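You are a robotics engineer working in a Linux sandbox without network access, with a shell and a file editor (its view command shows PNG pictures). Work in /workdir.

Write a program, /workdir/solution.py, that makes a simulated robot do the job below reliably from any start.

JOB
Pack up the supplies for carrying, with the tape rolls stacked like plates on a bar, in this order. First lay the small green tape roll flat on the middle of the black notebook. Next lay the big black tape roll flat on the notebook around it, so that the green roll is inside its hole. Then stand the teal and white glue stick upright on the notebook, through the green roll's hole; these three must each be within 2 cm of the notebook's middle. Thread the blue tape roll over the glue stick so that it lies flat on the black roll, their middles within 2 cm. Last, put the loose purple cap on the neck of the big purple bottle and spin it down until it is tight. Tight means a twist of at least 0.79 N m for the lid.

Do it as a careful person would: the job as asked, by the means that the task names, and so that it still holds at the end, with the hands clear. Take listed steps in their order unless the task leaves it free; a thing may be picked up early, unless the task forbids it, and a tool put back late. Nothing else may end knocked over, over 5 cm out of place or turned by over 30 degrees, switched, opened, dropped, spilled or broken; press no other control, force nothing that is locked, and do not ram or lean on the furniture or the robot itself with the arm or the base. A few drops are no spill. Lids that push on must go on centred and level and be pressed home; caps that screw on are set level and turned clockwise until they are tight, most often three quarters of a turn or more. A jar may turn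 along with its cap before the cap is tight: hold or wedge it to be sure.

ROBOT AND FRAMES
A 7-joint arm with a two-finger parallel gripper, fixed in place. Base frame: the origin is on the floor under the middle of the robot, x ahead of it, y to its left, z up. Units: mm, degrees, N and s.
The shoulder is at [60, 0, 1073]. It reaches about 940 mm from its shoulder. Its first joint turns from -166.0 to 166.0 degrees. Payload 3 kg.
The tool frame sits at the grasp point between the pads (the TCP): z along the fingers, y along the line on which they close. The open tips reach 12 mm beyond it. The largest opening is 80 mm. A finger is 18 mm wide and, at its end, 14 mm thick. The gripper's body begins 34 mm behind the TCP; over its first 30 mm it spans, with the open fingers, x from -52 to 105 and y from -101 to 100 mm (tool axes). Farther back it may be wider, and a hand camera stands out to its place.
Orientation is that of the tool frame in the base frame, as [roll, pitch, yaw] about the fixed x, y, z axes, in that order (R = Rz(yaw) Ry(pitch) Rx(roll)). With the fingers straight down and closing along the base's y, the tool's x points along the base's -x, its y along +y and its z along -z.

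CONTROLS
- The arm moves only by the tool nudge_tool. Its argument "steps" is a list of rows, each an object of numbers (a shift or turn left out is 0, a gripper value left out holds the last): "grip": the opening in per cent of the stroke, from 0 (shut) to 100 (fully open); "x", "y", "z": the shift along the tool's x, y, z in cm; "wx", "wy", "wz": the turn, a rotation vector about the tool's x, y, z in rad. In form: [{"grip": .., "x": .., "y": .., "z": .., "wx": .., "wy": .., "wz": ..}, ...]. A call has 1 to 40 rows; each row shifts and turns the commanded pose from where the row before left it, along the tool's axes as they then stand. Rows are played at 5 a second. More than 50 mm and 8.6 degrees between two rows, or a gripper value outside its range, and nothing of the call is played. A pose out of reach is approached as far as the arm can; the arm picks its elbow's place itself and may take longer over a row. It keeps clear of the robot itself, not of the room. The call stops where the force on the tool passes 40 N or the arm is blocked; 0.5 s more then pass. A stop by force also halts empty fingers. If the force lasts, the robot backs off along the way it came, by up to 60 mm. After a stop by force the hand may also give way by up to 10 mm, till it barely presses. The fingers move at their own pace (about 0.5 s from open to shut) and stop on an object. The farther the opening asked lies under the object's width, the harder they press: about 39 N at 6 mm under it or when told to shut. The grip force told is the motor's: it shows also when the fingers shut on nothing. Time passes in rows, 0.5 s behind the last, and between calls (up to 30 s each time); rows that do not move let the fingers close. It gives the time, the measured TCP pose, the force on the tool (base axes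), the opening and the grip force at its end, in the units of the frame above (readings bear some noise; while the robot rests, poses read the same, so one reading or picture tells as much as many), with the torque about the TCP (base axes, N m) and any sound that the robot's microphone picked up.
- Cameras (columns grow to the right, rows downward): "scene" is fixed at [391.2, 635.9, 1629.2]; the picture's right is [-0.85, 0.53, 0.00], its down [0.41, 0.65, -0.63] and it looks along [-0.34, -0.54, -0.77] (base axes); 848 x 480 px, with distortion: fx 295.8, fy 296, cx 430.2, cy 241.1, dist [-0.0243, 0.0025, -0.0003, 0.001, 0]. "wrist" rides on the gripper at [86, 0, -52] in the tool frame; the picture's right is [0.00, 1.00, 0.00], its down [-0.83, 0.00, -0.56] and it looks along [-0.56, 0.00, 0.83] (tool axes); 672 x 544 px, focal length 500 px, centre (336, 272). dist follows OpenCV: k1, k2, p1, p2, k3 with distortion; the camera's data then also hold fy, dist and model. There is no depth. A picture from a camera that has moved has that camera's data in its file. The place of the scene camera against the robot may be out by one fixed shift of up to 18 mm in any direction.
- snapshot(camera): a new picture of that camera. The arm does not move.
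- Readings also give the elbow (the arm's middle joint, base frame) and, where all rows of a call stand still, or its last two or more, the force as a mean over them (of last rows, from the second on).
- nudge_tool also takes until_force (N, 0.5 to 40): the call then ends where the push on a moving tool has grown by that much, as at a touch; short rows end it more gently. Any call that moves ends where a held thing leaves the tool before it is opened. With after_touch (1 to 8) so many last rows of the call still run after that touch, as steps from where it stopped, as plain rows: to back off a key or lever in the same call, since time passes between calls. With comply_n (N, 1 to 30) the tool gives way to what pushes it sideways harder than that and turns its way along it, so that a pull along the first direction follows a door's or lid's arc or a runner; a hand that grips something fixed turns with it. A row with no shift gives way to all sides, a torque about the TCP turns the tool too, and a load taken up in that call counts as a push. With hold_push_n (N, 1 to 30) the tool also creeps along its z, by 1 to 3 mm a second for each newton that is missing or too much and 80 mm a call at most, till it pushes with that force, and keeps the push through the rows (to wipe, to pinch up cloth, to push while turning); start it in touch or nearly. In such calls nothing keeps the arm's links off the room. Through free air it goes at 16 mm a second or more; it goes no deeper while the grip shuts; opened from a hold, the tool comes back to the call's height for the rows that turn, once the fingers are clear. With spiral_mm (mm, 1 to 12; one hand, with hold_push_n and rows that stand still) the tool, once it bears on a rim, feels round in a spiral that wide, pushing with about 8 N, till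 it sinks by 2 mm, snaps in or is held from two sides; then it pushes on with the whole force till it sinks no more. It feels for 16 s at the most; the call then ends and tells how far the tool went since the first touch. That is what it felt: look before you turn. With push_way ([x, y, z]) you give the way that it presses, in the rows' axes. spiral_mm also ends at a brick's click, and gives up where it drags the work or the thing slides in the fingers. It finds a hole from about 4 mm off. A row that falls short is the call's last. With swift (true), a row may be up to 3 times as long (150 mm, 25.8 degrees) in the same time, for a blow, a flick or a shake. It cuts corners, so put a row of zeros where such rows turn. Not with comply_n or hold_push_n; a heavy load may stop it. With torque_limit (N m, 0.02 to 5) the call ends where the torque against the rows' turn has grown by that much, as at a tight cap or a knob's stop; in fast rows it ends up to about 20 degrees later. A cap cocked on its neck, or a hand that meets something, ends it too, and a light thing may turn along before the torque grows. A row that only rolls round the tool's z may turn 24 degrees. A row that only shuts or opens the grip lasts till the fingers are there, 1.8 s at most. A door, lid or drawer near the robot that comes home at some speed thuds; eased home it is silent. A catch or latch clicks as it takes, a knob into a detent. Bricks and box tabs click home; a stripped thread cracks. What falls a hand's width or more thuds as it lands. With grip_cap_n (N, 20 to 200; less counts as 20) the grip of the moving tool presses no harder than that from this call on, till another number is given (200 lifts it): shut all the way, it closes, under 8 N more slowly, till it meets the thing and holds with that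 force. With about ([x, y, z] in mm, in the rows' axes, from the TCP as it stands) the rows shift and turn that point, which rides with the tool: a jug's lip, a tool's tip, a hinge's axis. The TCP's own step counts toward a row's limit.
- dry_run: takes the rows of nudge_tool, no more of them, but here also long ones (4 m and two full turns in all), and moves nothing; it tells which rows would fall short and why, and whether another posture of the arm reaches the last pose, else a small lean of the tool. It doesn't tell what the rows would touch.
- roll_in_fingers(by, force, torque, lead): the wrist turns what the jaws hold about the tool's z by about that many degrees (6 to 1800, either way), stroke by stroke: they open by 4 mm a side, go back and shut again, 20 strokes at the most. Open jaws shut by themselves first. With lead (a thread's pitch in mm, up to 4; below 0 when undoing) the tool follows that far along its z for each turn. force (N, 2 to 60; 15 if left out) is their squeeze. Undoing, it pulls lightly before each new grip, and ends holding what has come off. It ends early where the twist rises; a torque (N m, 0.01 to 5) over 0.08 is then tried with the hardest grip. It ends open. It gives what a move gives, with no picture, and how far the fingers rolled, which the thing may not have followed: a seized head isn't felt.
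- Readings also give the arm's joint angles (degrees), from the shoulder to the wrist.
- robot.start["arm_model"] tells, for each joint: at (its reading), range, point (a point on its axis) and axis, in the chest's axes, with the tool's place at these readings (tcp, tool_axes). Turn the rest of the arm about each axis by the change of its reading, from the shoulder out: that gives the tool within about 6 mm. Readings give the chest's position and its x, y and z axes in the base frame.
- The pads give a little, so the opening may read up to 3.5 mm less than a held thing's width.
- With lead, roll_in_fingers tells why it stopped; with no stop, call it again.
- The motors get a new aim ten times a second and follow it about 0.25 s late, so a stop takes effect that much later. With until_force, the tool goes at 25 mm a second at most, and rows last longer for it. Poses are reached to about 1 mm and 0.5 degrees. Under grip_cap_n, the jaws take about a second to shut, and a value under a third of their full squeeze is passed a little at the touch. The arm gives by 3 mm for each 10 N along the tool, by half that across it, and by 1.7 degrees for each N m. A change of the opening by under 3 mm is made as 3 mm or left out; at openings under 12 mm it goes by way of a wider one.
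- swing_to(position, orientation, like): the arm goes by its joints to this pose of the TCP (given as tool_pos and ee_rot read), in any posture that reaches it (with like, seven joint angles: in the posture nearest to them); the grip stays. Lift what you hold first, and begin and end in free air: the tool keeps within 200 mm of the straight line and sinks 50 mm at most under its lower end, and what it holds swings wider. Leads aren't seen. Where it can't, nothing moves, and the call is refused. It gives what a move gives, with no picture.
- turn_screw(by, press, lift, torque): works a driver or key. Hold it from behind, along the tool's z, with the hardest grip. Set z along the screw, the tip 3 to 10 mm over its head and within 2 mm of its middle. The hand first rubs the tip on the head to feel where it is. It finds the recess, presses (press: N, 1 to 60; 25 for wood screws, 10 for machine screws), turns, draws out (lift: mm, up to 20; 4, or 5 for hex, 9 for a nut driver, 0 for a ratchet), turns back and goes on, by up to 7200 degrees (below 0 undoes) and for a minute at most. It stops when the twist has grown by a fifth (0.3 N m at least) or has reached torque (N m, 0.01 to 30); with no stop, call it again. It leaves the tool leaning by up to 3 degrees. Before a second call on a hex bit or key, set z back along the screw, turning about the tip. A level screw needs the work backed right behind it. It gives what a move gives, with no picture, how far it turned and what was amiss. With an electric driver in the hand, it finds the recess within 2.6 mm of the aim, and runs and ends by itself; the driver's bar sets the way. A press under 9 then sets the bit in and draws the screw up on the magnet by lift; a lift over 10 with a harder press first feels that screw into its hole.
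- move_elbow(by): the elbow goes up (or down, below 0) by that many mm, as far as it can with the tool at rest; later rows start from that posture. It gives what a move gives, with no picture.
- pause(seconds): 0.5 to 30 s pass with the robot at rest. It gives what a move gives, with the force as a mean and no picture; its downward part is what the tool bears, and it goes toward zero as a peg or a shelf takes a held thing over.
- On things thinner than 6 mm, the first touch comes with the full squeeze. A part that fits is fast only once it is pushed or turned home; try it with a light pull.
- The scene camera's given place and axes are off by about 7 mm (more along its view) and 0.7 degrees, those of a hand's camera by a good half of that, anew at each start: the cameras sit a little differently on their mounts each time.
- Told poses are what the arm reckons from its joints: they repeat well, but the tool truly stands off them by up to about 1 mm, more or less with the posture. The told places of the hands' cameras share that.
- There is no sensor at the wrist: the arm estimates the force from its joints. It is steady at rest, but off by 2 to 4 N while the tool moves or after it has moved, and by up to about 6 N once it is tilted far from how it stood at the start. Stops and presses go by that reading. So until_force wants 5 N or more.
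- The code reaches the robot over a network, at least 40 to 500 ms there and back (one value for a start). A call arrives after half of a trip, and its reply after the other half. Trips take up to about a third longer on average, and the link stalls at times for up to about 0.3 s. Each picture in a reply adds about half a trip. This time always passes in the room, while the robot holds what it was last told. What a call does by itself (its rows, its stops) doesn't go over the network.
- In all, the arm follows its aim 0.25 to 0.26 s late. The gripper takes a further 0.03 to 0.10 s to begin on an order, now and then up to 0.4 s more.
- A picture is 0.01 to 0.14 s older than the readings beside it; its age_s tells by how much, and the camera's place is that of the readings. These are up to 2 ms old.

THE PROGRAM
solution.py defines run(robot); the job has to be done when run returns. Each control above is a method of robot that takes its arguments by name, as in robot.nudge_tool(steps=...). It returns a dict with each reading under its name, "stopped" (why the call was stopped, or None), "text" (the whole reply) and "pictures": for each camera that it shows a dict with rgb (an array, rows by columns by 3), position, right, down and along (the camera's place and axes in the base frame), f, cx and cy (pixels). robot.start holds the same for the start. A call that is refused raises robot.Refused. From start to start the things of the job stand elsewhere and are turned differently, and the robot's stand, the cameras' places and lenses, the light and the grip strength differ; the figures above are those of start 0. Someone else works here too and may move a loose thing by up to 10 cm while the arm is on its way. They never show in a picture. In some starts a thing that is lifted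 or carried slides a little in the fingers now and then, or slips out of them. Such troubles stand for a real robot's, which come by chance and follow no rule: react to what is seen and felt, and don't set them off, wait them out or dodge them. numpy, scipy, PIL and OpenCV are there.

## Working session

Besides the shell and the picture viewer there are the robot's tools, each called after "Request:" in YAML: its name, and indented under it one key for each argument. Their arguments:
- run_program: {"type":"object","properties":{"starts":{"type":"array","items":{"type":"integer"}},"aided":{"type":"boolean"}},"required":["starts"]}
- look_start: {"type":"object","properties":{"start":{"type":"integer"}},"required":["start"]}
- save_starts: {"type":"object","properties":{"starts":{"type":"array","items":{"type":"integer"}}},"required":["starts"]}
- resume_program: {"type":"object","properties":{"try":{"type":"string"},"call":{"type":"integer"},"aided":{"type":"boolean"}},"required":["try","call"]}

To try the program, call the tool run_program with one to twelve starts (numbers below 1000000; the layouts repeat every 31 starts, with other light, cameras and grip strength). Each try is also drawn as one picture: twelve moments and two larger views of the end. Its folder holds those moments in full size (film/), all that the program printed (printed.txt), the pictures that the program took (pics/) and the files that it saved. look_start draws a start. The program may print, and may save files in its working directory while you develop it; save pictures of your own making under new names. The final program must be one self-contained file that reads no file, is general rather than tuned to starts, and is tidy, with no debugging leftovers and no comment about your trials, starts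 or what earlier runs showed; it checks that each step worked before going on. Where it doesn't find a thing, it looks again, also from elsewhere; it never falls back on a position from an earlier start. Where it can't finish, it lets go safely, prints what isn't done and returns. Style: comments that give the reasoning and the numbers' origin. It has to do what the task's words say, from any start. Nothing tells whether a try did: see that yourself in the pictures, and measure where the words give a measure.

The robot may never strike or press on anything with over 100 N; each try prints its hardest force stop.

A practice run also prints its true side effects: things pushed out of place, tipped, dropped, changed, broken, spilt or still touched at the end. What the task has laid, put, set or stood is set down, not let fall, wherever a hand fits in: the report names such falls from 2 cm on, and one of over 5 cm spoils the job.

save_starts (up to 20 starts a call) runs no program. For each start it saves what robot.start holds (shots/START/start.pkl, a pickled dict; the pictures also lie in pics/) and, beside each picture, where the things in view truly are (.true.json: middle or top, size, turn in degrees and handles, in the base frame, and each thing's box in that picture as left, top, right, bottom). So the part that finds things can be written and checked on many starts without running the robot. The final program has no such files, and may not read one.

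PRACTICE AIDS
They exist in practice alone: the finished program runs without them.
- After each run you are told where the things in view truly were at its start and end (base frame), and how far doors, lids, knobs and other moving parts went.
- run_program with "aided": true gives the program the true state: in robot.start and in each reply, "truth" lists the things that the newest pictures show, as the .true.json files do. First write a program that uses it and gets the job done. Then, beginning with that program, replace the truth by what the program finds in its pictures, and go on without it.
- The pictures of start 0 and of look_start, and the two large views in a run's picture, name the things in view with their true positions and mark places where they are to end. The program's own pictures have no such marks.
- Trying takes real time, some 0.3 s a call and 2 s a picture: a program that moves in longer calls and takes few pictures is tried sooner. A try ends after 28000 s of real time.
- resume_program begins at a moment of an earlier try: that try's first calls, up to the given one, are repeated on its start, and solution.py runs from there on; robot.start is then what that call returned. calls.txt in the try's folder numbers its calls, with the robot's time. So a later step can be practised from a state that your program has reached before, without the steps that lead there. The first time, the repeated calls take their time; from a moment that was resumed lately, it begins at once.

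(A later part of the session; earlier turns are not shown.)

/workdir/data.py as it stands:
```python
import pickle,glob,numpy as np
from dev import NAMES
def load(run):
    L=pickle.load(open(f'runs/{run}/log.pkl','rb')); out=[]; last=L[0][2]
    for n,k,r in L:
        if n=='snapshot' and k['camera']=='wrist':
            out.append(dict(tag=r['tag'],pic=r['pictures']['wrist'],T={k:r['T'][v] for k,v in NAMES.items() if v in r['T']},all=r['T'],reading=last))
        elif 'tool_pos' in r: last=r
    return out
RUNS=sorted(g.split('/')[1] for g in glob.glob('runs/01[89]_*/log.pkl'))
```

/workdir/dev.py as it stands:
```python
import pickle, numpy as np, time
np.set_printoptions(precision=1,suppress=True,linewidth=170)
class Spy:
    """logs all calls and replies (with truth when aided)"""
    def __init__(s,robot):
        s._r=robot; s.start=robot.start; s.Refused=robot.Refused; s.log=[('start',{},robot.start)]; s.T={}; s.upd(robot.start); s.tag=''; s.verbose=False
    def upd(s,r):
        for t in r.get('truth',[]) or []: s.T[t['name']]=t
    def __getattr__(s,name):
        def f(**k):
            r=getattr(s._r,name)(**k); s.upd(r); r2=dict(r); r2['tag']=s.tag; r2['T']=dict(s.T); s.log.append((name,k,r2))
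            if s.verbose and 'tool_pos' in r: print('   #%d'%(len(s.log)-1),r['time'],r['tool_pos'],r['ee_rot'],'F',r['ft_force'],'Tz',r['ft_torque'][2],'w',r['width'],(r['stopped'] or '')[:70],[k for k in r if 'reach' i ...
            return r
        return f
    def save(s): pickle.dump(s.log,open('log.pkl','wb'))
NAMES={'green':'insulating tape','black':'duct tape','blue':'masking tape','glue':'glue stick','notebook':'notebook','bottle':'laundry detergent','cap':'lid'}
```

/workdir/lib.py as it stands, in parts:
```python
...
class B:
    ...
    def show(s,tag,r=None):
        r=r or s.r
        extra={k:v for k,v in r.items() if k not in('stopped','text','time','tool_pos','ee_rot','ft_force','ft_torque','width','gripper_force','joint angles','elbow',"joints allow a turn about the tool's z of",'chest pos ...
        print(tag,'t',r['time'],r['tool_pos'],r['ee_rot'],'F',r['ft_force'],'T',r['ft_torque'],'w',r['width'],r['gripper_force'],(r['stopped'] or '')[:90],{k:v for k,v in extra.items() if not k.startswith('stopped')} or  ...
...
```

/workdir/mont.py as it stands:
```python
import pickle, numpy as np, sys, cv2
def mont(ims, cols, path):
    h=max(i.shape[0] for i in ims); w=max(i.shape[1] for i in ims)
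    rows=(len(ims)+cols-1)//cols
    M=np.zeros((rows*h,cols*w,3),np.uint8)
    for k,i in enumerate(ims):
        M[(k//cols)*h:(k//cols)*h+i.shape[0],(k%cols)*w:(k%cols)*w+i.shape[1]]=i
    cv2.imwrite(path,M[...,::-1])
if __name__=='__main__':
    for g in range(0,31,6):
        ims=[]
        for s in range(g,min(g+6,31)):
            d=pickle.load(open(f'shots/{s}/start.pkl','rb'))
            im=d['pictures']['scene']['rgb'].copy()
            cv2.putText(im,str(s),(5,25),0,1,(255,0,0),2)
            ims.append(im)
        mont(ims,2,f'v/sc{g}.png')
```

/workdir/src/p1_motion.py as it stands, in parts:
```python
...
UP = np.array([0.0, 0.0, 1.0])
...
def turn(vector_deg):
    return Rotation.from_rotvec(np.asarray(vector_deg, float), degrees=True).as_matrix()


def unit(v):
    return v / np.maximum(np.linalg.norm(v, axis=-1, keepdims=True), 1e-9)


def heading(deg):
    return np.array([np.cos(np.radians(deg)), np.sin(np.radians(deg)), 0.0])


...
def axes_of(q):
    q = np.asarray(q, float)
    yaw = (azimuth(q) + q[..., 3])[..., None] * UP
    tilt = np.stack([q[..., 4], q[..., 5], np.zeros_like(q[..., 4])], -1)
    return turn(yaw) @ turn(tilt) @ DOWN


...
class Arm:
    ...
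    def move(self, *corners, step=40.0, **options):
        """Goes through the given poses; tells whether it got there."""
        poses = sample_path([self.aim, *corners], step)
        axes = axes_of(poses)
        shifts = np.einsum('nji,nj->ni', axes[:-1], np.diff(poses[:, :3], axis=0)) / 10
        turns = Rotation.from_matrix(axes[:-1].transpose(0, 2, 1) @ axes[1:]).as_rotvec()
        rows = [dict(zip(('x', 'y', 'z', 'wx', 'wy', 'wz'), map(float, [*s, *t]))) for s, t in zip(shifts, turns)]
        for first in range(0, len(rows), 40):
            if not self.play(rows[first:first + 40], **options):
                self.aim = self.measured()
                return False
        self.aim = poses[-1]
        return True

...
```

View /workdir/v/a.png

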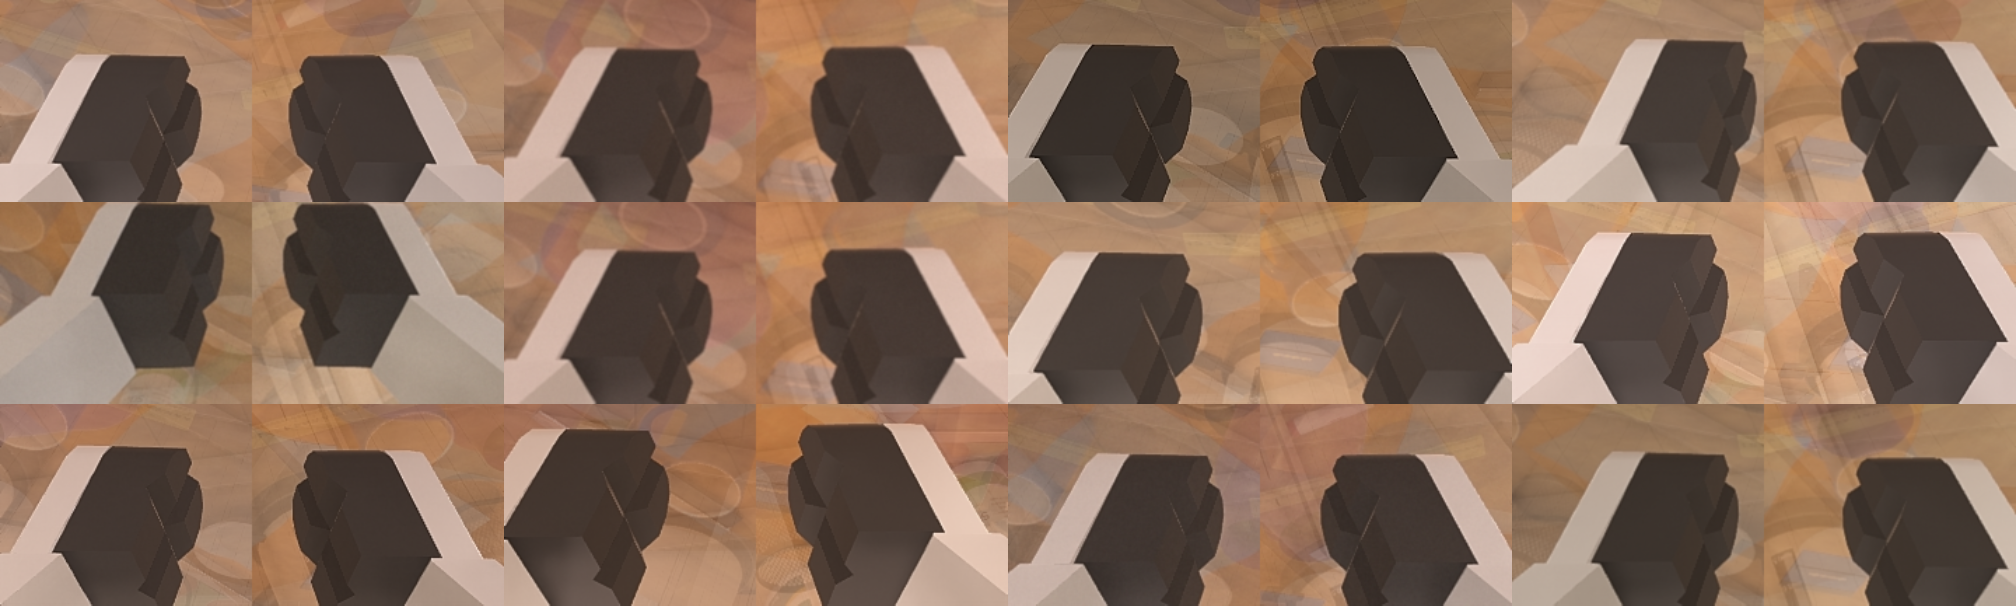

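View /workdir/v/b.png

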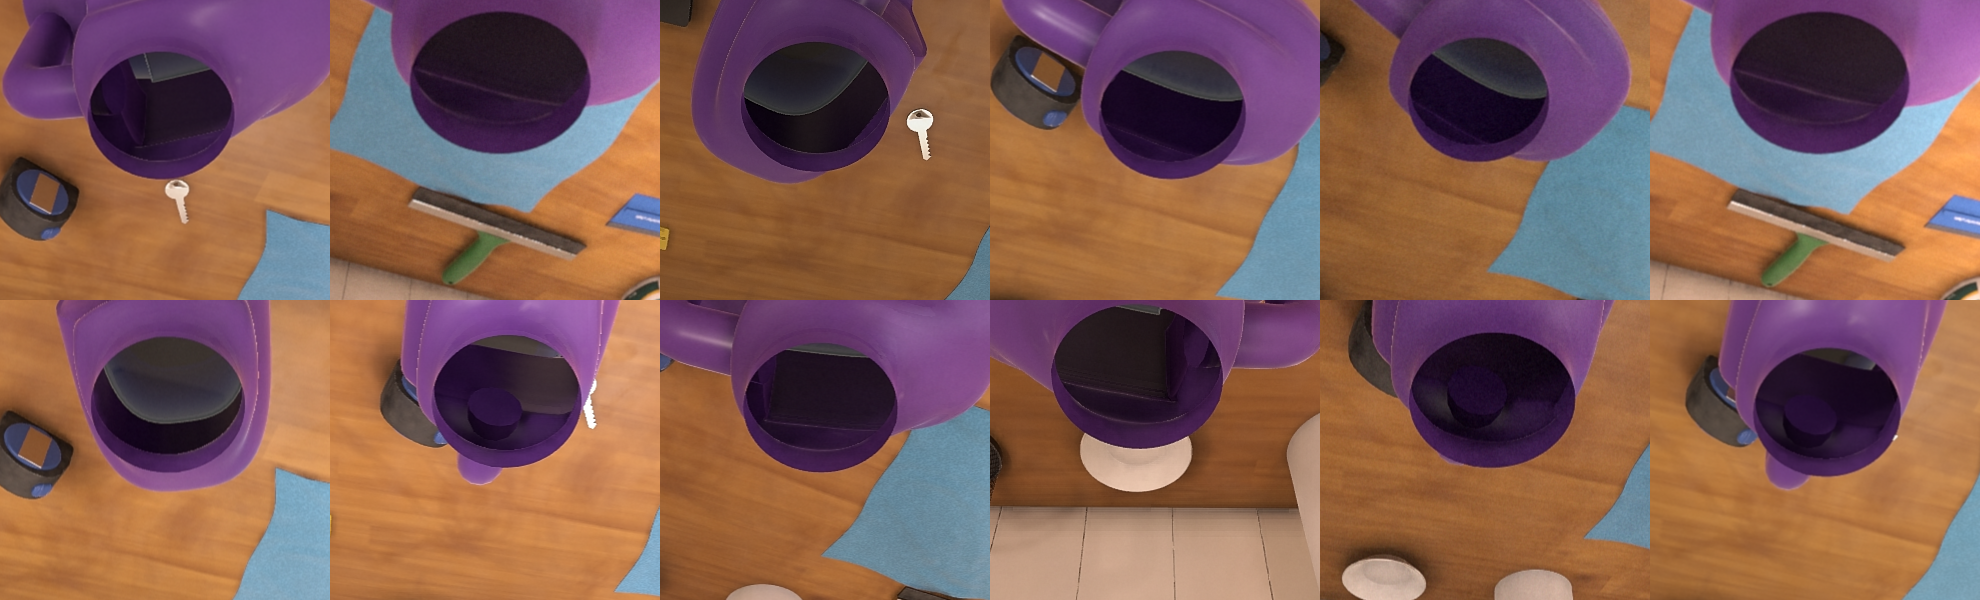

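```bash
cd /workdir && cat > src/p2_vision.py <<'E'


# Seeing. Everything is found with the hand camera by laying a model's outline over the picture.
# A place is a 4 x 4 matrix: a thing's axes (z along its own axis) and its middle.

def place_of(centre, axes=np.eye(3)):
    centre, axes = np.asarray(centre, float), np.asarray(axes, float)
    place = np.zeros(np.broadcast_shapes(centre.shape[:-1], axes.shape[:-2]) + (4, 4))
    place[..., :3, :3], place[..., :3, 3], place[..., 3, 3] = axes, centre, 1
    return place


def tool_place(q):
    return place_of(np.asarray(q)[..., :3], axes_of(q))


def apply(place, points):
    return points @ np.swapaxes(place[..., :3, :3], -1, -2) + place[..., None, :3, 3]


def tilt_of(place):
    return float(np.degrees(np.arccos(np.clip(place[2, 2], -1, 1))))


# The hand camera's right, down and viewing axes and its place in the tool frame, as specified.
MOUNT = place_of([86.3, 0, -52.3], np.array([[0, 1, 0], [-0.8264, 0, -0.5631], [-0.5631, 0, 0.8264]]).T)


def ramp(x, none, full):
    return np.clip((x - none) / (full - none), 0, 1)


# Colours are told by r = log(R/G) and b = log(B/G), which shade and exposure leave alone. Under the room's
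# warm light (r, b) is about: wood (0.4, -0.5), grey and white (0.15, -0.1), green tape (-0.35, -0.55),
# teal (-0.5, -0.05), blue tape (-0.2, 0.45), purple (0.5, 0.6). Each ramp lies between two of these.
COLOURS = {
    'green': lambda r, b, v: ramp(r, 0.22, -0.1) * ramp(b, -0.18, -0.36),
    'teal': lambda r, b, v: ramp(r, 0.0, -0.3) * ramp(b, -0.42, -0.25) * ramp(b, 0.25, 0.12),
    'blue': lambda r, b, v: ramp(b - r, -0.1, 0.4) * ramp(b, 0.0, 0.2),
    'purple': lambda r, b, v: ramp(b, -0.1, 0.3) * ramp(r, 0.05, 0.25),
    'grey': lambda r, b, v: ramp(r - b, 0.62, 0.36) * ramp(r - b, -0.15, 0.0) * ramp(abs(r + b), 0.5, 0.3),
    'black': lambda r, b, v: COLOURS['grey'](r, b, v) * ramp(v, 190, 120),
    'white': lambda r, b, v: COLOURS['grey'](r, b, v) * ramp(v, 80, 130),
    'dark': lambda r, b, v: -np.log(v) / 0.6,   # an edge counts fully where one side is 1.8 times as bright
    'wood': lambda r, b, v: ramp(r - b, 0.4, 0.6) * ramp(r, 0.15, 0.25) * ramp(r, 0.8, 0.65) * ramp(v, 45, 65),
}


class View:
    """A picture of the hand camera, with the hand and its load blanked out."""

    def __init__(self, picture, mount_error=np.zeros(3), hand=()):
        told = place_of(picture['position'], np.array([picture[k] for k in ('right', 'down', 'along')]).T)
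        self.tool = told @ np.linalg.inv(MOUNT)
        self.camera = self.tool @ place_of(mount_error) @ MOUNT
        self.focal, self.middle = picture['f'], np.array([picture['cx'], picture['cy']]) - 0.5
        smooth = cv2.GaussianBlur(picture['rgb'].astype(np.float32), (0, 0), 0.8) + 6   # 6 tames grain in the dark
        red, green, blue = cv2.split(smooth)
        self.channels = np.log(red / green), np.log(blue / green), red
        self.maps = {'free': np.ones(red.shape, np.float32)}
        for corners in hand:
            self.blank(apply(self.tool, corners))

    def pixels(self, local):
        return (local[..., :2] * (self.focal / np.maximum(local[..., 2:], 1)) + self.middle).astype(np.float32)

    def blank(self, corners):
        hull = cv2.convexHull(self.pixels(apply(np.linalg.inv(self.camera), corners)).astype(np.int32))
        cv2.fillConvexPoly(self.maps['free'], hull, 0)

    def sample(self, colour, pixels):
        if colour not in self.maps:
            self.maps[colour] = COLOURS[colour](*self.channels).astype(np.float32)
        return np.vstack([cv2.remap(self.maps[colour], part, None, cv2.INTER_LINEAR)
                          for part in np.array_split(pixels, len(pixels) // 30000 + 1)])

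    def at(self, colour, points):
        return self.sample(colour, self.pixels(apply(np.linalg.inv(self.camera), points)))


def finger_corners(opening):
    """Boxes round the fingertips and the thicker fingers behind them, with 1 mm to spare."""
    return [np.array([(x, side * (opening / 2 + y), z) for x in (-half, half) for y in (-1, thick) for z in span])
            for side in (-1, 1) for half, thick, span in ((10, 15, (-4, 13)), (11.5, 27, (-30, -3)))]


class Shape:
    """A thing's edges and faces, in its own axes.

    An edge point has the thing's colour on its inner side and something else on its outer side. It shows
    when just one of the two surfaces that meet there faces the camera."""

    def __init__(self, colour, radius, height):
        self.colour, self.radius, self.height = colour, radius, height
        self.edges = []
        self.faces = np.zeros((0, 3))   # points that must show the thing's colour

    def edge(self, colour, points, outward, first, second=np.zeros(3)):
        self.edges.append((colour, *(np.broadcast_to(v, points.shape) for v in (points, outward, first, second))))
        return self

    def wall(self, colour, rim, outward, top=None, bottom=None, sides=()):
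        """The outline of an upright wall: the far part of its top, the near part of its foot, its flanks."""
        if top is not None:
            self.edge(colour, rim + top * UP, outward, outward, UP)
        if bottom is not None:
            self.edge(colour, rim + bottom * UP, outward, outward, -UP)
        for z in sides:
            self.edge(colour, rim + z * UP, outward, outward + np.roll(outward, 1, 0), outward + np.roll(outward, -1, 0))
        return self

    def showing(self, *points):
        self.faces = np.vstack(points)
        return self


def circle(count):
    return np.array([heading(a) for a in np.arange(count) * 360 / count])


def rounded_box(length, width, corner, per_side=8):
    """Points round a rectangle with rounded corners, and the outward directions there."""
    points, outward = [], []
    half = np.array([length / 2 - corner, width / 2 - corner, 0])
    for quarter in range(4):
        ends = [half * np.sign(heading(90 * quarter + a)) for a in (-45, 45)]
        ways = [heading(90 * quarter)] * per_side + [heading(90 * quarter + a) for a in (15, 30, 45, 60, 75)]
        points += [p + corner * w for p, w in zip([*np.linspace(*ends, per_side)] + [ends[1]] * 5, ways)]
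        outward += ways
    return np.array(points), np.array(outward)


def roll_shape(colour, radius, height, hole, core):
    """A roll of tape; the pale card core between `hole` and `core` is its clearest mark."""
    ring, top = circle(48), height / 2 * UP
    shape = Shape(colour, radius, height).showing(circle(16) * (radius + core) / 2 + top)
    shape.hole = hole
    shape.edge(colour, ring * core + top, -ring, UP).edge('dark', ring * core + top, -ring, UP)
    return shape.wall(colour.replace('black', 'dark'), ring * radius, ring, height / 2, -height / 2)


def make_shapes():
    """The things of the job; sizes in mm."""
    ring = circle(36)
    glue = Shape('teal', 12.5, 97).showing(np.outer([36, 42, 46], UP), circle(6) * 7 + 44 * UP)
    glue.wall('teal', ring * 12.3, ring, 47, sides=np.linspace(14, 42, 5))
    glue.edge('teal', ring * 12.3 + 10 * UP, -UP, ring)
    glue.wall('white', ring * 11.8, ring, bottom=-48.5, sides=np.linspace(-44, 4, 6))
    cap = Shape('purple', 29, 40).showing(circle(8) * 22, circle(8) * 22 + 18 * UP)
    cap.wall('purple', ring * 28.6, ring, 19, -20, np.linspace(-16, 14, 5))
    notebook = Shape('black', 130, 13).showing(rounded_box(120, 180, 10, 3)[0][::2], rounded_box(50, 80, 10, 2)[0][::4])
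    notebook.wall('black', *rounded_box(151, 210, 4), 6.5, -6.5)
    # The bottle's origin is the middle of its foot; the mouth is a shape of its own, on the same axis.
    bottle = Shape('purple', 85, 0).showing(np.outer(np.arange(170, 260, 10), UP))
    bottle.wall('purple', *rounded_box(160, 90, 28, 4), bottom=2, sides=(30, 60, 90, 120))
    mouth = Shape('purple', 24, 0).showing(circle(12) * 20 - 30 * UP).edge('dark', ring * 23.5, ring, UP)
    return {'green': roll_shape('green', 31, 19, 16.5, 19.5), 'black': roll_shape('black', 57.5, 48, 38, 41),
            'blue': roll_shape('blue', 56, 25, 38, 41), 'glue': glue, 'cap': cap, 'notebook': notebook,
            'bottle': bottle, 'mouth': mouth}


SHAPES = make_shapes()


def outline_match(view, shape, places, slack, need=0.6):
    """For each place, how well the outline fits to within `slack` mm (0 to 1), and the share of it in sight.

    Hidden parts count as misses only as far as less than the share `need` is in sight."""
    local = np.linalg.inv(view.camera) @ places
    eye = -np.einsum('nji,nj->ni', local[:, :3, :3], local[:, :3, 3])
    total, seen, due = np.zeros((3, len(places)))
    for colour, points, outward, first, second in shape.edges:
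        shows = (eye @ first.T > np.sum(points * first, 1)) != (eye @ second.T > np.sum(points * second, 1))
        used = shows.any(0)
        if not used.any():
            continue
        shows, centres = shows[:, used], apply(local, points[used])
        # Probes at mixed distances give the match a peak rather than a plateau.
        reach = np.maximum(slack * np.resize([0.5, 1.3, 0.9], used.sum()), 1.3 * centres[..., 2] / view.focal)
        step = reach[..., None] * (outward[used] @ local[:, :3, :3].transpose(0, 2, 1))
        inner, outer = view.pixels(centres - step), view.pixels(centres + step)
        free = shows & (view.sample('free', inner) + view.sample('free', outer) > 1.99)
        total += np.sum(free * np.clip(view.sample(colour, inner) - view.sample(colour, outer), -0.5, 1), 1)
        seen += free.sum(1)
        due += shows.sum(1)
    return total / np.maximum(seen, need * due + 1e-9), seen / np.maximum(due, 1)


def face_match(view, shape, places):
    pixels = view.pixels(apply(np.linalg.inv(view.camera) @ places, shape.faces))
    free = view.sample('free', pixels)
    return np.sum(free * view.sample(shape.colour, pixels), 1) / np.maximum(free.sum(1), 0.4 * len(shape.faces))


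def refine(views, shape, place, spread, slacks=(3, 1.6, 0.8), need=0.6, frame=np.eye(3), pivot=None, prior=0.0):
    """Improves a place by the cross-entropy method; gives it with its match.

    `spread` holds the first search's width for shifts (mm) and turns about the pivot (degrees) in the
    axes of `frame`. With `prior`, moves that the picture does not ask for are avoided."""
    dice = np.random.default_rng(0)
    spread = np.asarray(spread, float)
    pivot = place[:3, 3] if pivot is None else pivot

    def moved(changes):
        spin = turn((changes * spread)[:, 3:] @ frame.T)
        centres = pivot + (changes * spread)[:, :3] @ frame.T + spin @ (place[:3, 3] - pivot)
        return place_of(centres, spin @ place[:3, :3])

    def match(changes, slack):
        matches, shares = np.array([outline_match(v, shape, moved(changes), slack, need) for v in views]).swapaxes(0, 1)
        return np.sum(matches * shares, 0) / np.maximum(shares.sum(0), 1e-9)

    mean, scatter = np.zeros(6), np.eye(6)
    for slack in np.repeat(slacks, 4):
        changes = dice.multivariate_normal(mean, scatter, 200) * (spread > 0)
        best = changes[np.argsort(prior * np.sum(changes ** 2, 1) - match(changes, slack))[:24]]
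        scatter = 0.8 * (best - mean).T @ (best - mean) / len(best) + 0.2 * scatter + 1e-5 * np.eye(6)
        mean = best.mean(0)
    return moved(mean[None])[0], float(match(mean[None], slacks[-1])[0])


def search(view, shape, level, yaws=(0,), axes=np.eye(3), around=None, within=1100.0):
    """The best few places for a thing whose middle is at the height `level`, with their matches."""
    step = max(3.0, shape.radius / 12)
    around = view.camera[:3, 3] if around is None else around
    span = np.arange(-within, within + 1, step)
    grid = np.stack(np.meshgrid(around[0] + span, around[1] + span, level), -1)[:, :, 0]
    # Only places near pixels of the thing's colour are worth a try.
    heart = axes @ shape.faces.mean(0)
    hits = (view.at(shape.colour, grid + heart[2] * UP) > 0.5) & (view.at('free', grid + heart[2] * UP) > 0.5)
    size = int(2 * np.linalg.norm(shape.faces @ axes.T - heart[2] * UP, axis=1).min() / step) + 3
    centres = grid[ndimage.maximum_filter(hits, size)]
    if not len(centres):
        return []
    places = np.concatenate([place_of(centres, turn(yaw * UP) @ axes) for yaw in yaws])
    places = places[face_match(view, shape, places) > 0.6]
    if not len(places):
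        return []
    matches = np.concatenate([outline_match(view, shape, part, 1.2 * step)[0]
                              for part in np.array_split(places, len(places) // 4000 + 1)])
    found = []
    while len(found) < 3 and matches.max() > 0.25:
        best = places[np.argmax(matches)]
        found.append((best, matches.max()))
        matches[np.linalg.norm(places[:, :2, 3] - best[:2, 3], axis=1) < shape.radius] = 0
    return found


def calibrate(pictures, opening):
    """The shift of the camera from its told place, in tool axes, from where the dark finger pads show.

    In the mean of several pictures the fingers stay sharp while the room blurs away."""
    view = View({**pictures[0], 'rgb': np.mean([p['rgb'] for p in pictures], 0)})
    pads = Shape('dark', 0, 0)
    for side in (-1, 1):
        back = np.linspace([9, side * (opening / 2 + 8.7), -3], [9, side * (opening / 2 + 8.7), 10], 18)
        tip = np.linspace([9, side * (opening / 2 + 2), 12], [9, side * (opening / 2 + 7.5), 12], 12)
        pads.edge('dark', back, [0, side, 0], [1, 0, 0]).edge('dark', tip, UP, [1, 0, 0])
    place, match = refine([view], pads, view.tool, [4, 4, 4, 0, 0, 0], (5, 2.5, 1, 0.4), 0.9, view.tool[:3, :3])
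    return -(np.linalg.inv(view.tool) @ place)[:3, 3], match
E
cat > vis.py <<'E'
import time
exec(open('/workdir/src/p1_motion.py').read()); exec(open('/workdir/src/p2_vision.py').read())
from data import *
from mont import mont
np.set_printoptions(precision=2,suppress=True,linewidth=170)
def draw(im,view,shape,place,col=(255,255,0)):
    local=np.linalg.inv(view.camera)@place; eye=np.linalg.inv(local)[:3,3]
    for c,p,o,a,b in shape.edges:
        sh=(np.sum((eye-p)*a,1)>0)!=(np.sum((eye-p)*b,1)>0)
        for u,v in view.pixels(apply(local,p[sh])):
            if 0<=u<671 and 0<=v<543: im[int(round(v)):int(round(v))+1,int(round(u)):int(round(u))+1]=col; cv2.circle(im,(int(round(u)),int(round(v))),1,col,1)
    return im
def true_place(T,k):
    t=T['bottle' if k=='mouth' else k]; c=np.array(t['centre'],float)
    if k=='bottle': c[2]=910
    elif k=='mouth': c[2]=1192.5
    elif t['tilt']==0 and abs(t['foot_top_z'][0]-910)<.6: c[2]=910+SHAPES[k].height/2
    return place_of(c,turn(t['yaw']*UP))
E
python - <<'E'
from vis import *
cal={}
for run in RUNS:
    D=load(run); S=[d for d in D if d['tag']=='survey']
    t=time.time(); e,m=calibrate([d['pic'] for d in S],np.mean([d['reading']['width'] for d in S])); cal[run]=e
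    e2,m2=calibrate([d['pic'] for d in D if d['tag']=='far'],80)
    print(run,e,round(m,2),e2-e,round(time.time()-t,2))
pickle.dump(cal,open('v/cal.pkl','wb')); print(np.mean(list(cal.values()),0))
E
```

```text
018_start0 [3.23 1.03 3.27] 0.99 [-0.08 -0.03  0.11] 0.1
018_start19 [ 0.52 -0.81  4.15] 0.94 [0.01 0.01 0.03] 0.08
018_start6 [-1.57  1.91  5.39] 1.0 [ 0.09  0.09 -0.07] 0.07
019_start1 [ 1.95 -5.27  1.91] 0.97 [ 0.08 -0.   -0.07] 0.07
019_start17 [ 1.76 -0.4  -4.92] 0.98 [-0.03  0.06  0.04] 0.07
019_start19 [ 0.51 -0.81  4.16] 0.94 [-0.    0.01  0.01] 0.06
019_start2 [-4.98 -1.49  8.81] 1.0 [ 0.04 -0.02 -0.02] 0.07
019_start24 [-3.58 -2.97  4.67] 0.98 [-0.    0.03  0.01] 0.07
019_start3 [1.41 0.71 2.92] 0.91 [ 0.07  0.   -0.04] 0.07
019_start4 [-5.49  3.78  5.11] 0.82 [-0.07 -0.02  0.04] 0.06
019_start5 [ 0.91 -1.81  4.28] 0.99 [ 0.01 -0.   -0.02] 0.06
019_start7 [ 0.02 -3.84  5.13] 0.87 [-0.13 -0.07  0.09] 0.07
019_start8 [-0.63  0.28  8.66] 0.98 [ 0.01 -0.01  0.01] 0.06
[-0.46 -0.75  4.12]
```

```bash
cd /workdir && cat > t2.py <<'E'
from vis import *
import sys
cal={}
for run in RUNS:
    S=[d for d in load(run) if d['tag']=='survey']; cal[run]=calibrate([d['pic'] for d in S],80)[0]
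print('mean cal',np.mean(list(cal.values()),0))
res={}
for run in RUNS:
    D=load(run); prevT=None
    for i,d in enumerate(D):
        t=d['tag'].split()
        if t[0]!='look': continue
        k={'bottle':'mouth'}.get(t[1],t[1])
        if k!='mouth' and i+1<len(D) and D[i+1]['tag']==d['tag'] and np.linalg.norm(np.subtract(D[i+1]['T'][k]['centre'],d['T'][k]['centre']))>1: continue
        v=View(d['pic'],cal[run],finger_corners(d['reading']['width']))
        P=true_place(d['T'],k)
        Q,m=refine([v],SHAPES[k],P,[4,4,4,0,0,0])
        e=v.tool[:3,:3].T@(Q-P)[:3,3]; dist=np.linalg.norm(P[:3,3]-v.camera[:3,3])
        ray=unit(v.tool[:3,:3].T@(P[:3,3]+SHAPES[k].height/2*UP-v.camera[:3,3]))
        res.setdefault(k,[]).append((*e,m,dist,*ray,RUNS.index(run)))
pickle.dump(res,open('v/res.pkl','wb'))
for k,r in res.items():
    r=np.array(r); print(k,len(r),'median',np.median(r[:,:3],0),'mad',1.48*np.median(abs(r[:,:3]-np.median(r[:,:3],0)),0),'match',np.percentile(r[:,3],[0,20,50]))
# regression: error = const + ray*dist*scale_k
rows=[];y=[];ks=list(res)
for k in ('green','black','blue'):
    for r in res[k]:
        if np.linalg.norm(r[:3])>12: continue
        for a in range(3):
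            row=np.zeros(6); row[a]=1; row[3+ks.index(k) if k!='blue' else 5]=r[5+a]*r[4]; rows.append(row); y.append(r[a])
x=np.linalg.lstsq(np.array(rows),np.array(y),rcond=None)[0]; print(x[:3],x[3:]*100,np.std(np.array(rows)@x-y))
E
python t2.py
```

```text
mean cal [-0.45 -0.75  4.12]
green 29 median [ 1.67 -0.19  0.23] mad [0.98 0.72 1.09] match [0.58 0.63 0.65]
black 30 median [-0.49 -0.21  2.93] mad [0.83 0.63 0.27] match [0.63 0.74 0.8 ]
glue 26 median [-1.05 -0.    4.34] mad [1.53 0.52 1.02] match [0.42 0.5  0.57]
blue 29 median [-0.68 -0.09  3.17] mad [0.39 0.76 0.27] match [0.54 0.86 0.91]
mouth 13 median [ 7.88 -0.07 18.54] mad [1.6  0.88 0.78] match [0.12 0.45 0.92]
cap 26 median [-1.24  0.24  4.35] mad [0.6  0.61 0.68] match [0.61 0.77 0.84]
[-0.38 -0.04  2.77] [-2.19  0.12  0.28] 0.817813584069863
```

```bash
cd /workdir && python - <<'E'
s=open('src/p2_vision.py').read()
s=s.replace("np.linspace([9, side * (opening / 2 + 8.7), -3], [9, side * (opening / 2 + 8.7), 10], 18)","np.linspace([9.4, side * (opening / 2 + 8.7), -6], [9.4, side * (opening / 2 + 8.7), 7], 18)")
s=s.replace("np.linspace([9, side * (opening / 2 + 2), 12], [9, side * (opening / 2 + 7.5), 12], 12)","np.linspace([9.4, side * (opening / 2 + 2), 9.2], [9.4, side * (opening / 2 + 7.5), 9.2], 12)")
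s=s.replace("((10, 15, (-4, 13)), (11.5, 27, (-30, -3)))","((10.5, 15, (-7, 10.5)), (12, 27, (-30, -6)))")
open('src/p2_vision.py','w').write(s)
E
cat >> vis.py <<'E'
def getcal():
    return {run:calibrate([d['pic'] for d in load(run) if d['tag']=='survey'],80)[0] for run in RUNS}
E
python - <<'E'
from vis import *
cal=getcal(); pickle.dump(cal,open('v/cal.pkl','wb'))
ims=[]
for run in ('018_start6','019_start5'):
  D=load(run)
  for k,tag in (('green','look green'),('black','look black'),('glue','look glue'),('cap','look cap'),('mouth','look bottle'),('notebook','over green')):
    d=[d for d in D if d['tag']==tag][0]; v=View(d['pic'],cal[run],finger_corners(d['reading']['width']))
    P=true_place(d['T'],k)
    if k=='mouth': P[2,3]=1175
    Q,m=refine([v],SHAPES[k],P,[2,2,0 if k!='mouth' else 4,0,0,0]); print(k,(Q-P)[:3,3],m)
    im=draw(d['pic']['rgb'].copy(),v,SHAPES[k],Q); 
    if k=='black': im[v.maps['free']==0]//=2
    u,w=v.pixels(apply(np.linalg.inv(v.camera),Q[None,:3,3]))[0]
    ims.append(cv2.resize(cv2.getRectSubPix(im,(330,270),(float(u),float(w))),None,fx=1.5,fy=1.5) if k not in('notebook','black') else cv2.resize(im,(495,405),interpolation=cv2.INTER_AREA))
mont(ims,4,'v/a.png')
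E
```

```text
green [-0.04 -0.38  0.  ] 0.7479349551290907
black [ 0.09 -1.32  0.  ] 0.8462335529612072
glue [-0.2  -1.87  0.  ] 0.5469185033360043
cap [ 0.94 -1.49  0.  ] 0.6393269417078599
mouth [-3.66 -7.63  1.41] 0.931197378370497
notebook [ 4.01 -2.31  0.  ] 0.3709870118242347
green [0.14 0.97 0.  ] 0.559967213206821
black [-0.21  1.33  0.  ] 0.8666073421933758
glue [-0.32  1.1   0.  ] 0.4975165577729543
cap [-0.89  1.15  0.  ] 0.6691525293433148
mouth [-4.07 -6.17 -0.71] 0.9790255228678385
notebook [-2.82  0.73  0.  ] 0.47031934443213497
```

View /workdir/v/a.png

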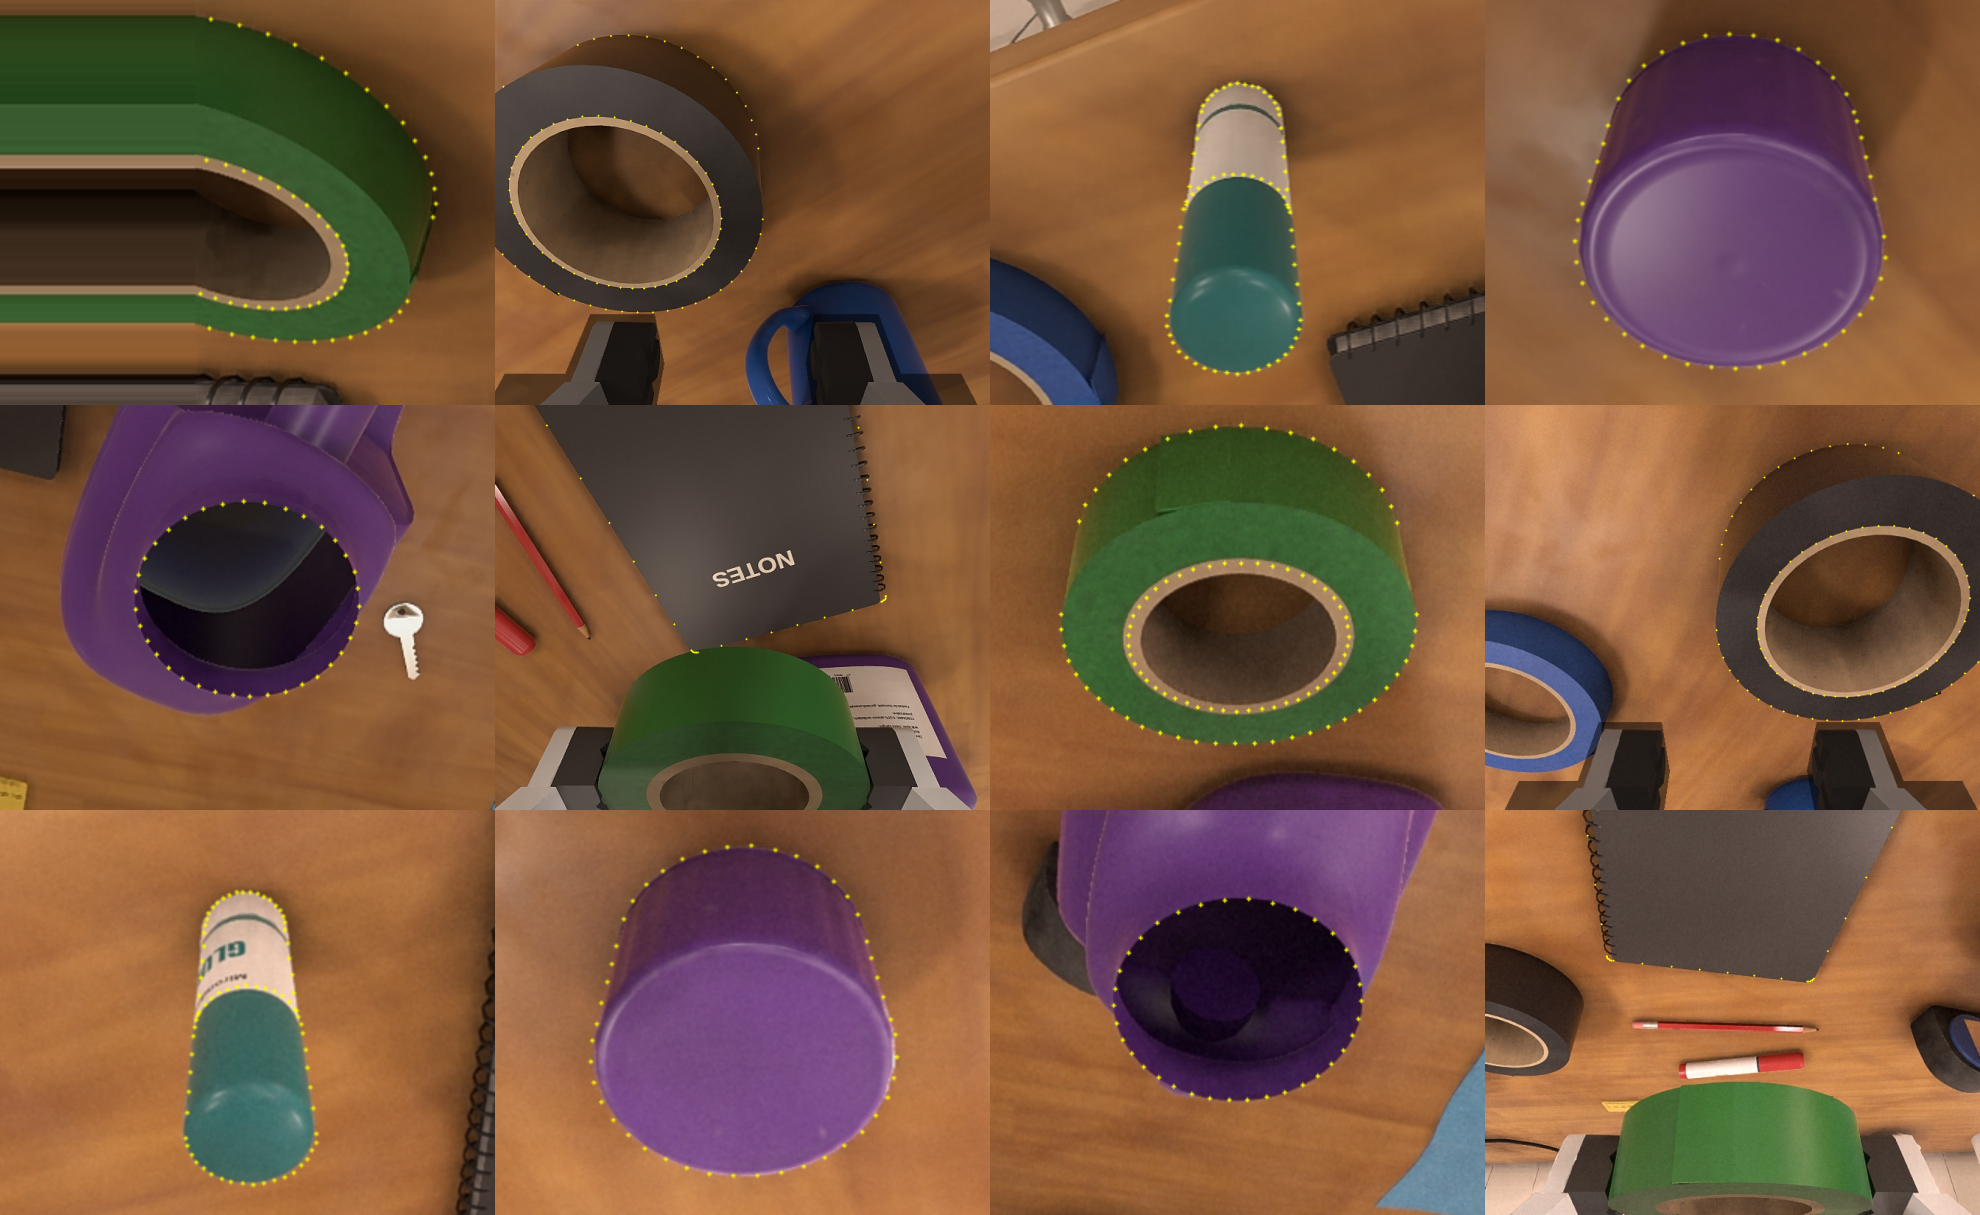

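```bash
cd /workdir && cat > t3.py <<'E'
from vis import *
cal=pickle.load(open('v/cal.pkl','rb'))
sets={}
for run in RUNS:
    D=load(run)
    for i,d in enumerate(D):
        t=d['tag'].split()
        if t[0]=='look':
            k={'bottle':'mouth'}.get(t[1],t[1])
            if k!='mouth' and not (D[i-1]['tag']!=d['tag'] and np.linalg.norm(np.subtract(D[i+1]['T'][k]['centre'],d['T'][k]['centre']))<1): continue
        elif d['tag']=='far': k='mouthfar'
        else: continue
        v=View(d['pic'],cal[run],finger_corners(d['reading']['width'])); sets.setdefault(k,[]).append((v,true_place(d['T'],k.replace('far',''))))
        if k=='mouthfar' and outline_match(v,SHAPES['mouth'],sets[k][-1][1][None],1)[1]<.9: sets[k].pop()
for k in ('green','black','blue','glue','cap'):
    sh=SHAPES[k]; S=[(v,refine([v],sh,P,[2,2,0,0,0,0])[0]) for v,P in sets[k][:10]]
    for gi,(c,p,o,a,b) in enumerate(sh.edges):
        out=[]
        ds=np.arange(-2,2.01,.1)
        for dd in ds:
            s=Shape(c,1,1).edge(c,p+dd*o,o,a,b); out.append(np.mean([outline_match(v,s,P[None],.4)[0][0] for v,P in S]))
        w=np.maximum(np.array(out)-max(out)*.6,0)
        print(k,c,'r %.1f z %.1f'%(np.hypot(*p[0,:2]),p[0,2]),'out',o[0].round(),'shift %.2f'%(w@ds/w.sum()),'peak %.2f'%max(out))
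for z in (1170,1174,1178,1182,1186,1190):
  for r in (22,23,24,25):
    s=Shape('purple',1,1).edge('dark',circle(36)*r,circle(36),UP); o=[]
    for kk in ('mouth','mouthfar'):
        R=[]
        for v,P in sets[kk][:8]:
            P=P.copy(); P[2,3]=z; Q,m=refine([v],s,P,[4,4,0,0,0,0]); R.append((m,np.linalg.norm((Q-P)[:3,3])))
        o+=list(np.mean(R,0))
    print(z,r,np.array(o))
E
python t3.py
```

```text
green green r 19.5 z 9.5 out [-1. -0. -0.] shift -0.82 peak 0.76
green dark r 19.5 z 9.5 out [-1. -0. -0.] shift -0.96 peak 0.88
green green r 31.0 z 9.5 out [1. 0. 0.] shift -0.13 peak 0.83
green green r 31.0 z -9.5 out [1. 0. 0.] shift -0.41 peak 0.45
black black r 41.0 z 24.0 out [-1. -0. -0.] shift -0.02 peak 0.58
black dark r 41.0 z 24.0 out [-1. -0. -0.] shift 0.01 peak 0.95
black dark r 57.5 z 24.0 out [1. 0. 0.] shift -0.34 peak 0.76
black dark r 57.5 z -24.0 out [1. 0. 0.] shift 0.02 peak 0.22
blue blue r 41.0 z 12.5 out [-1. -0. -0.] shift -0.28 peak 0.91
blue dark r 41.0 z 12.5 out [-1. -0. -0.] shift -0.16 peak 0.95
blue blue r 56.0 z 12.5 out [1. 0. 0.] shift -0.35 peak 0.71
blue blue r 56.0 z -12.5 out [1. 0. 0.] shift -0.33 peak 0.86
glue teal r 12.3 z 47.0 out [1. 0. 0.] shift -0.33 peak 0.61
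glue teal r 12.3 z 14.0 out [1. 0. 0.] shift -1.24 peak 0.43
glue teal r 12.3 z 21.0 out [1. 0. 0.] shift -1.12 peak 0.48
glue teal r 12.3 z 28.0 out [1. 0. 0.] shift -1.05 peak 0.49
glue teal r 12.3 z 35.0 out [1. 0. 0.] shift -0.97 peak 0.53
glue teal r 12.3 z 42.0 out [1. 0. 0.] shift -0.60 peak 0.69
glue teal r 12.3 z 10.0 out [-0. -0. -1.] shift -1.88 peak 0.12
glue white r 11.8 z -48.5 out [1. 0. 0.] shift 0.02 peak 0.69
glue white r 11.8 z -44.0 out [1. 0. 0.] shift 0.74 peak 0.84
glue white r 11.8 z -34.4 out [1. 0. 0.] shift 0.76 peak 0.81
glue white r 11.8 z -24.8 out [1. 0. 0.] shift 0.50 peak 0.87
glue white r 11.8 z -15.2 out [1. 0. 0.] shift 0.45 peak 0.83
glue white r 11.8 z -5.6 out [1. 0. 0.] shift 0.43 peak 0.83
glue white r 11.8 z 4.0 out [1. 0. 0.] shift 0.44 peak 0.75
cap purple r 28.6 z 19.0 out [1. 0. 0.] shift -0.60 peak 0.69
cap purple r 28.6 z -20.0 out [1. 0. 0.] shift -0.24 peak 0.85
cap purple r 28.6 z -16.0 out [1. 0. 0.] shift -0.38 peak 0.46
cap purple r 28.6 z -8.5 out [1. 0. 0.] shift -0.50 peak 0.50
cap purple r 28.6 z -1.0 out [1. 0. 0.] shift -0.48 peak 0.55
cap purple r 28.6 z 6.5 out [1. 0. 0.] shift -0.52 peak 0.65
cap purple r 28.6 z 14.0 out [1. 0. 0.] shift -0.39 peak 0.81
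1170 22 [ 0.47  8.13  0.45 10.27]
1170 23 [0.51 7.4  0.53 9.27]
1170 24 [0.78 5.17 0.7  7.51]
1170 25 [0.73 4.73 0.85 7.35]
1174 22 [ 0.5 10.1  0.4  9. ]
1174 23 [0.62 7.81 0.45 7.38]
1174 24 [0.8  7.38 0.71 6.87]
1174 25 [0.39 6.54 0.61 7.15]
1178 22 [ 0.58 10.61  0.44 11.26]
1178 23 [ 0.79 10.05  0.55 10.37]
1178 24 [ 0.51  9.49  0.74 10.62]
1178 25 [ 0.34 10.81  0.49 13.48]
1182 22 [ 0.69 12.71  0.45 14.23]
1182 23 [ 0.63 11.54  0.84 17.59]
1182 24 [ 0.34 12.35  0.74 17.33]
1182 25 [ 0.29 12.88  0.38 15.83]
1186 22 [ 0.71 13.95  0.51 17.51]
1186 23 [ 0.35 13.74  0.72 17.85]
1186 24 [ 0.31 14.61  0.39 15.62]
1186 25 [ 0.29 15.1   0.29 14.56]
1190 22 [ 0.46 12.92  0.6  16.32]
1190 23 [ 0.31 13.6   0.57 17.07]
1190 24 [ 0.29 14.04  0.26 18.94]
1190 25 [ 0.26 12.88  0.25 19.76]
```

```bash
cd /workdir && python - <<'E'
src=open('t3.py').read().split("for k in ('green'")[0]; exec(src)
for z,r in ((1158,26.5),(1160,26),(1162,25.8),(1164,25.5),(1166,25.2),(1168,24.8),(1164,25),(1166,25.6)):
    s=Shape('purple',1,1).edge('dark',circle(36)*r,circle(36),UP); o=[]
    for kk in ('mouth','mouthfar'):
        R=[]
        for v,P in sets[kk][:13]:
            P=P.copy(); P[2,3]=z; Q,m=refine([v],s,P,[4,4,0,0,0,0]); R.append((m,np.linalg.norm((Q-P)[:3,3]),*(np.linalg.inv(P)@Q)[:2,3],(v.tool[:3,:3].T@(Q-P)[:3,3])[0]))
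        o+=list(np.mean(R,0))
    print(z,r,np.array(o))
E
```

```text
1158 26.5 [ 0.9   3.27 -0.36  1.62 -2.97  0.88  4.39  0.26  1.54 -3.74]
1160 26 [ 0.87  2.08 -0.23  1.01 -1.68  0.89  2.88  0.15  0.77 -2.03]
1162 25.8 [ 0.91  1.19 -0.11  0.37 -0.39  0.89  1.78 -0.02  0.02 -0.27]
1164 25.5 [ 0.91  1.4  -0.   -0.24  0.88  0.89  2.14 -0.15 -0.74  1.48]
1166 25.2 [ 0.91  2.38  0.1  -0.85  2.15  0.89  3.68 -0.29 -1.49  3.23]
1168 24.8 [ 0.9   3.63  0.22 -1.47  3.43  0.88  5.4  -0.44 -2.2   4.94]
1164 25 [ 0.75  1.43  0.01 -0.18  0.87  0.83  2.14 -0.15 -0.7   1.46]
1166 25.6 [ 0.81  2.34  0.14 -0.78  2.09  0.87  3.69 -0.37 -1.45  3.25]
```

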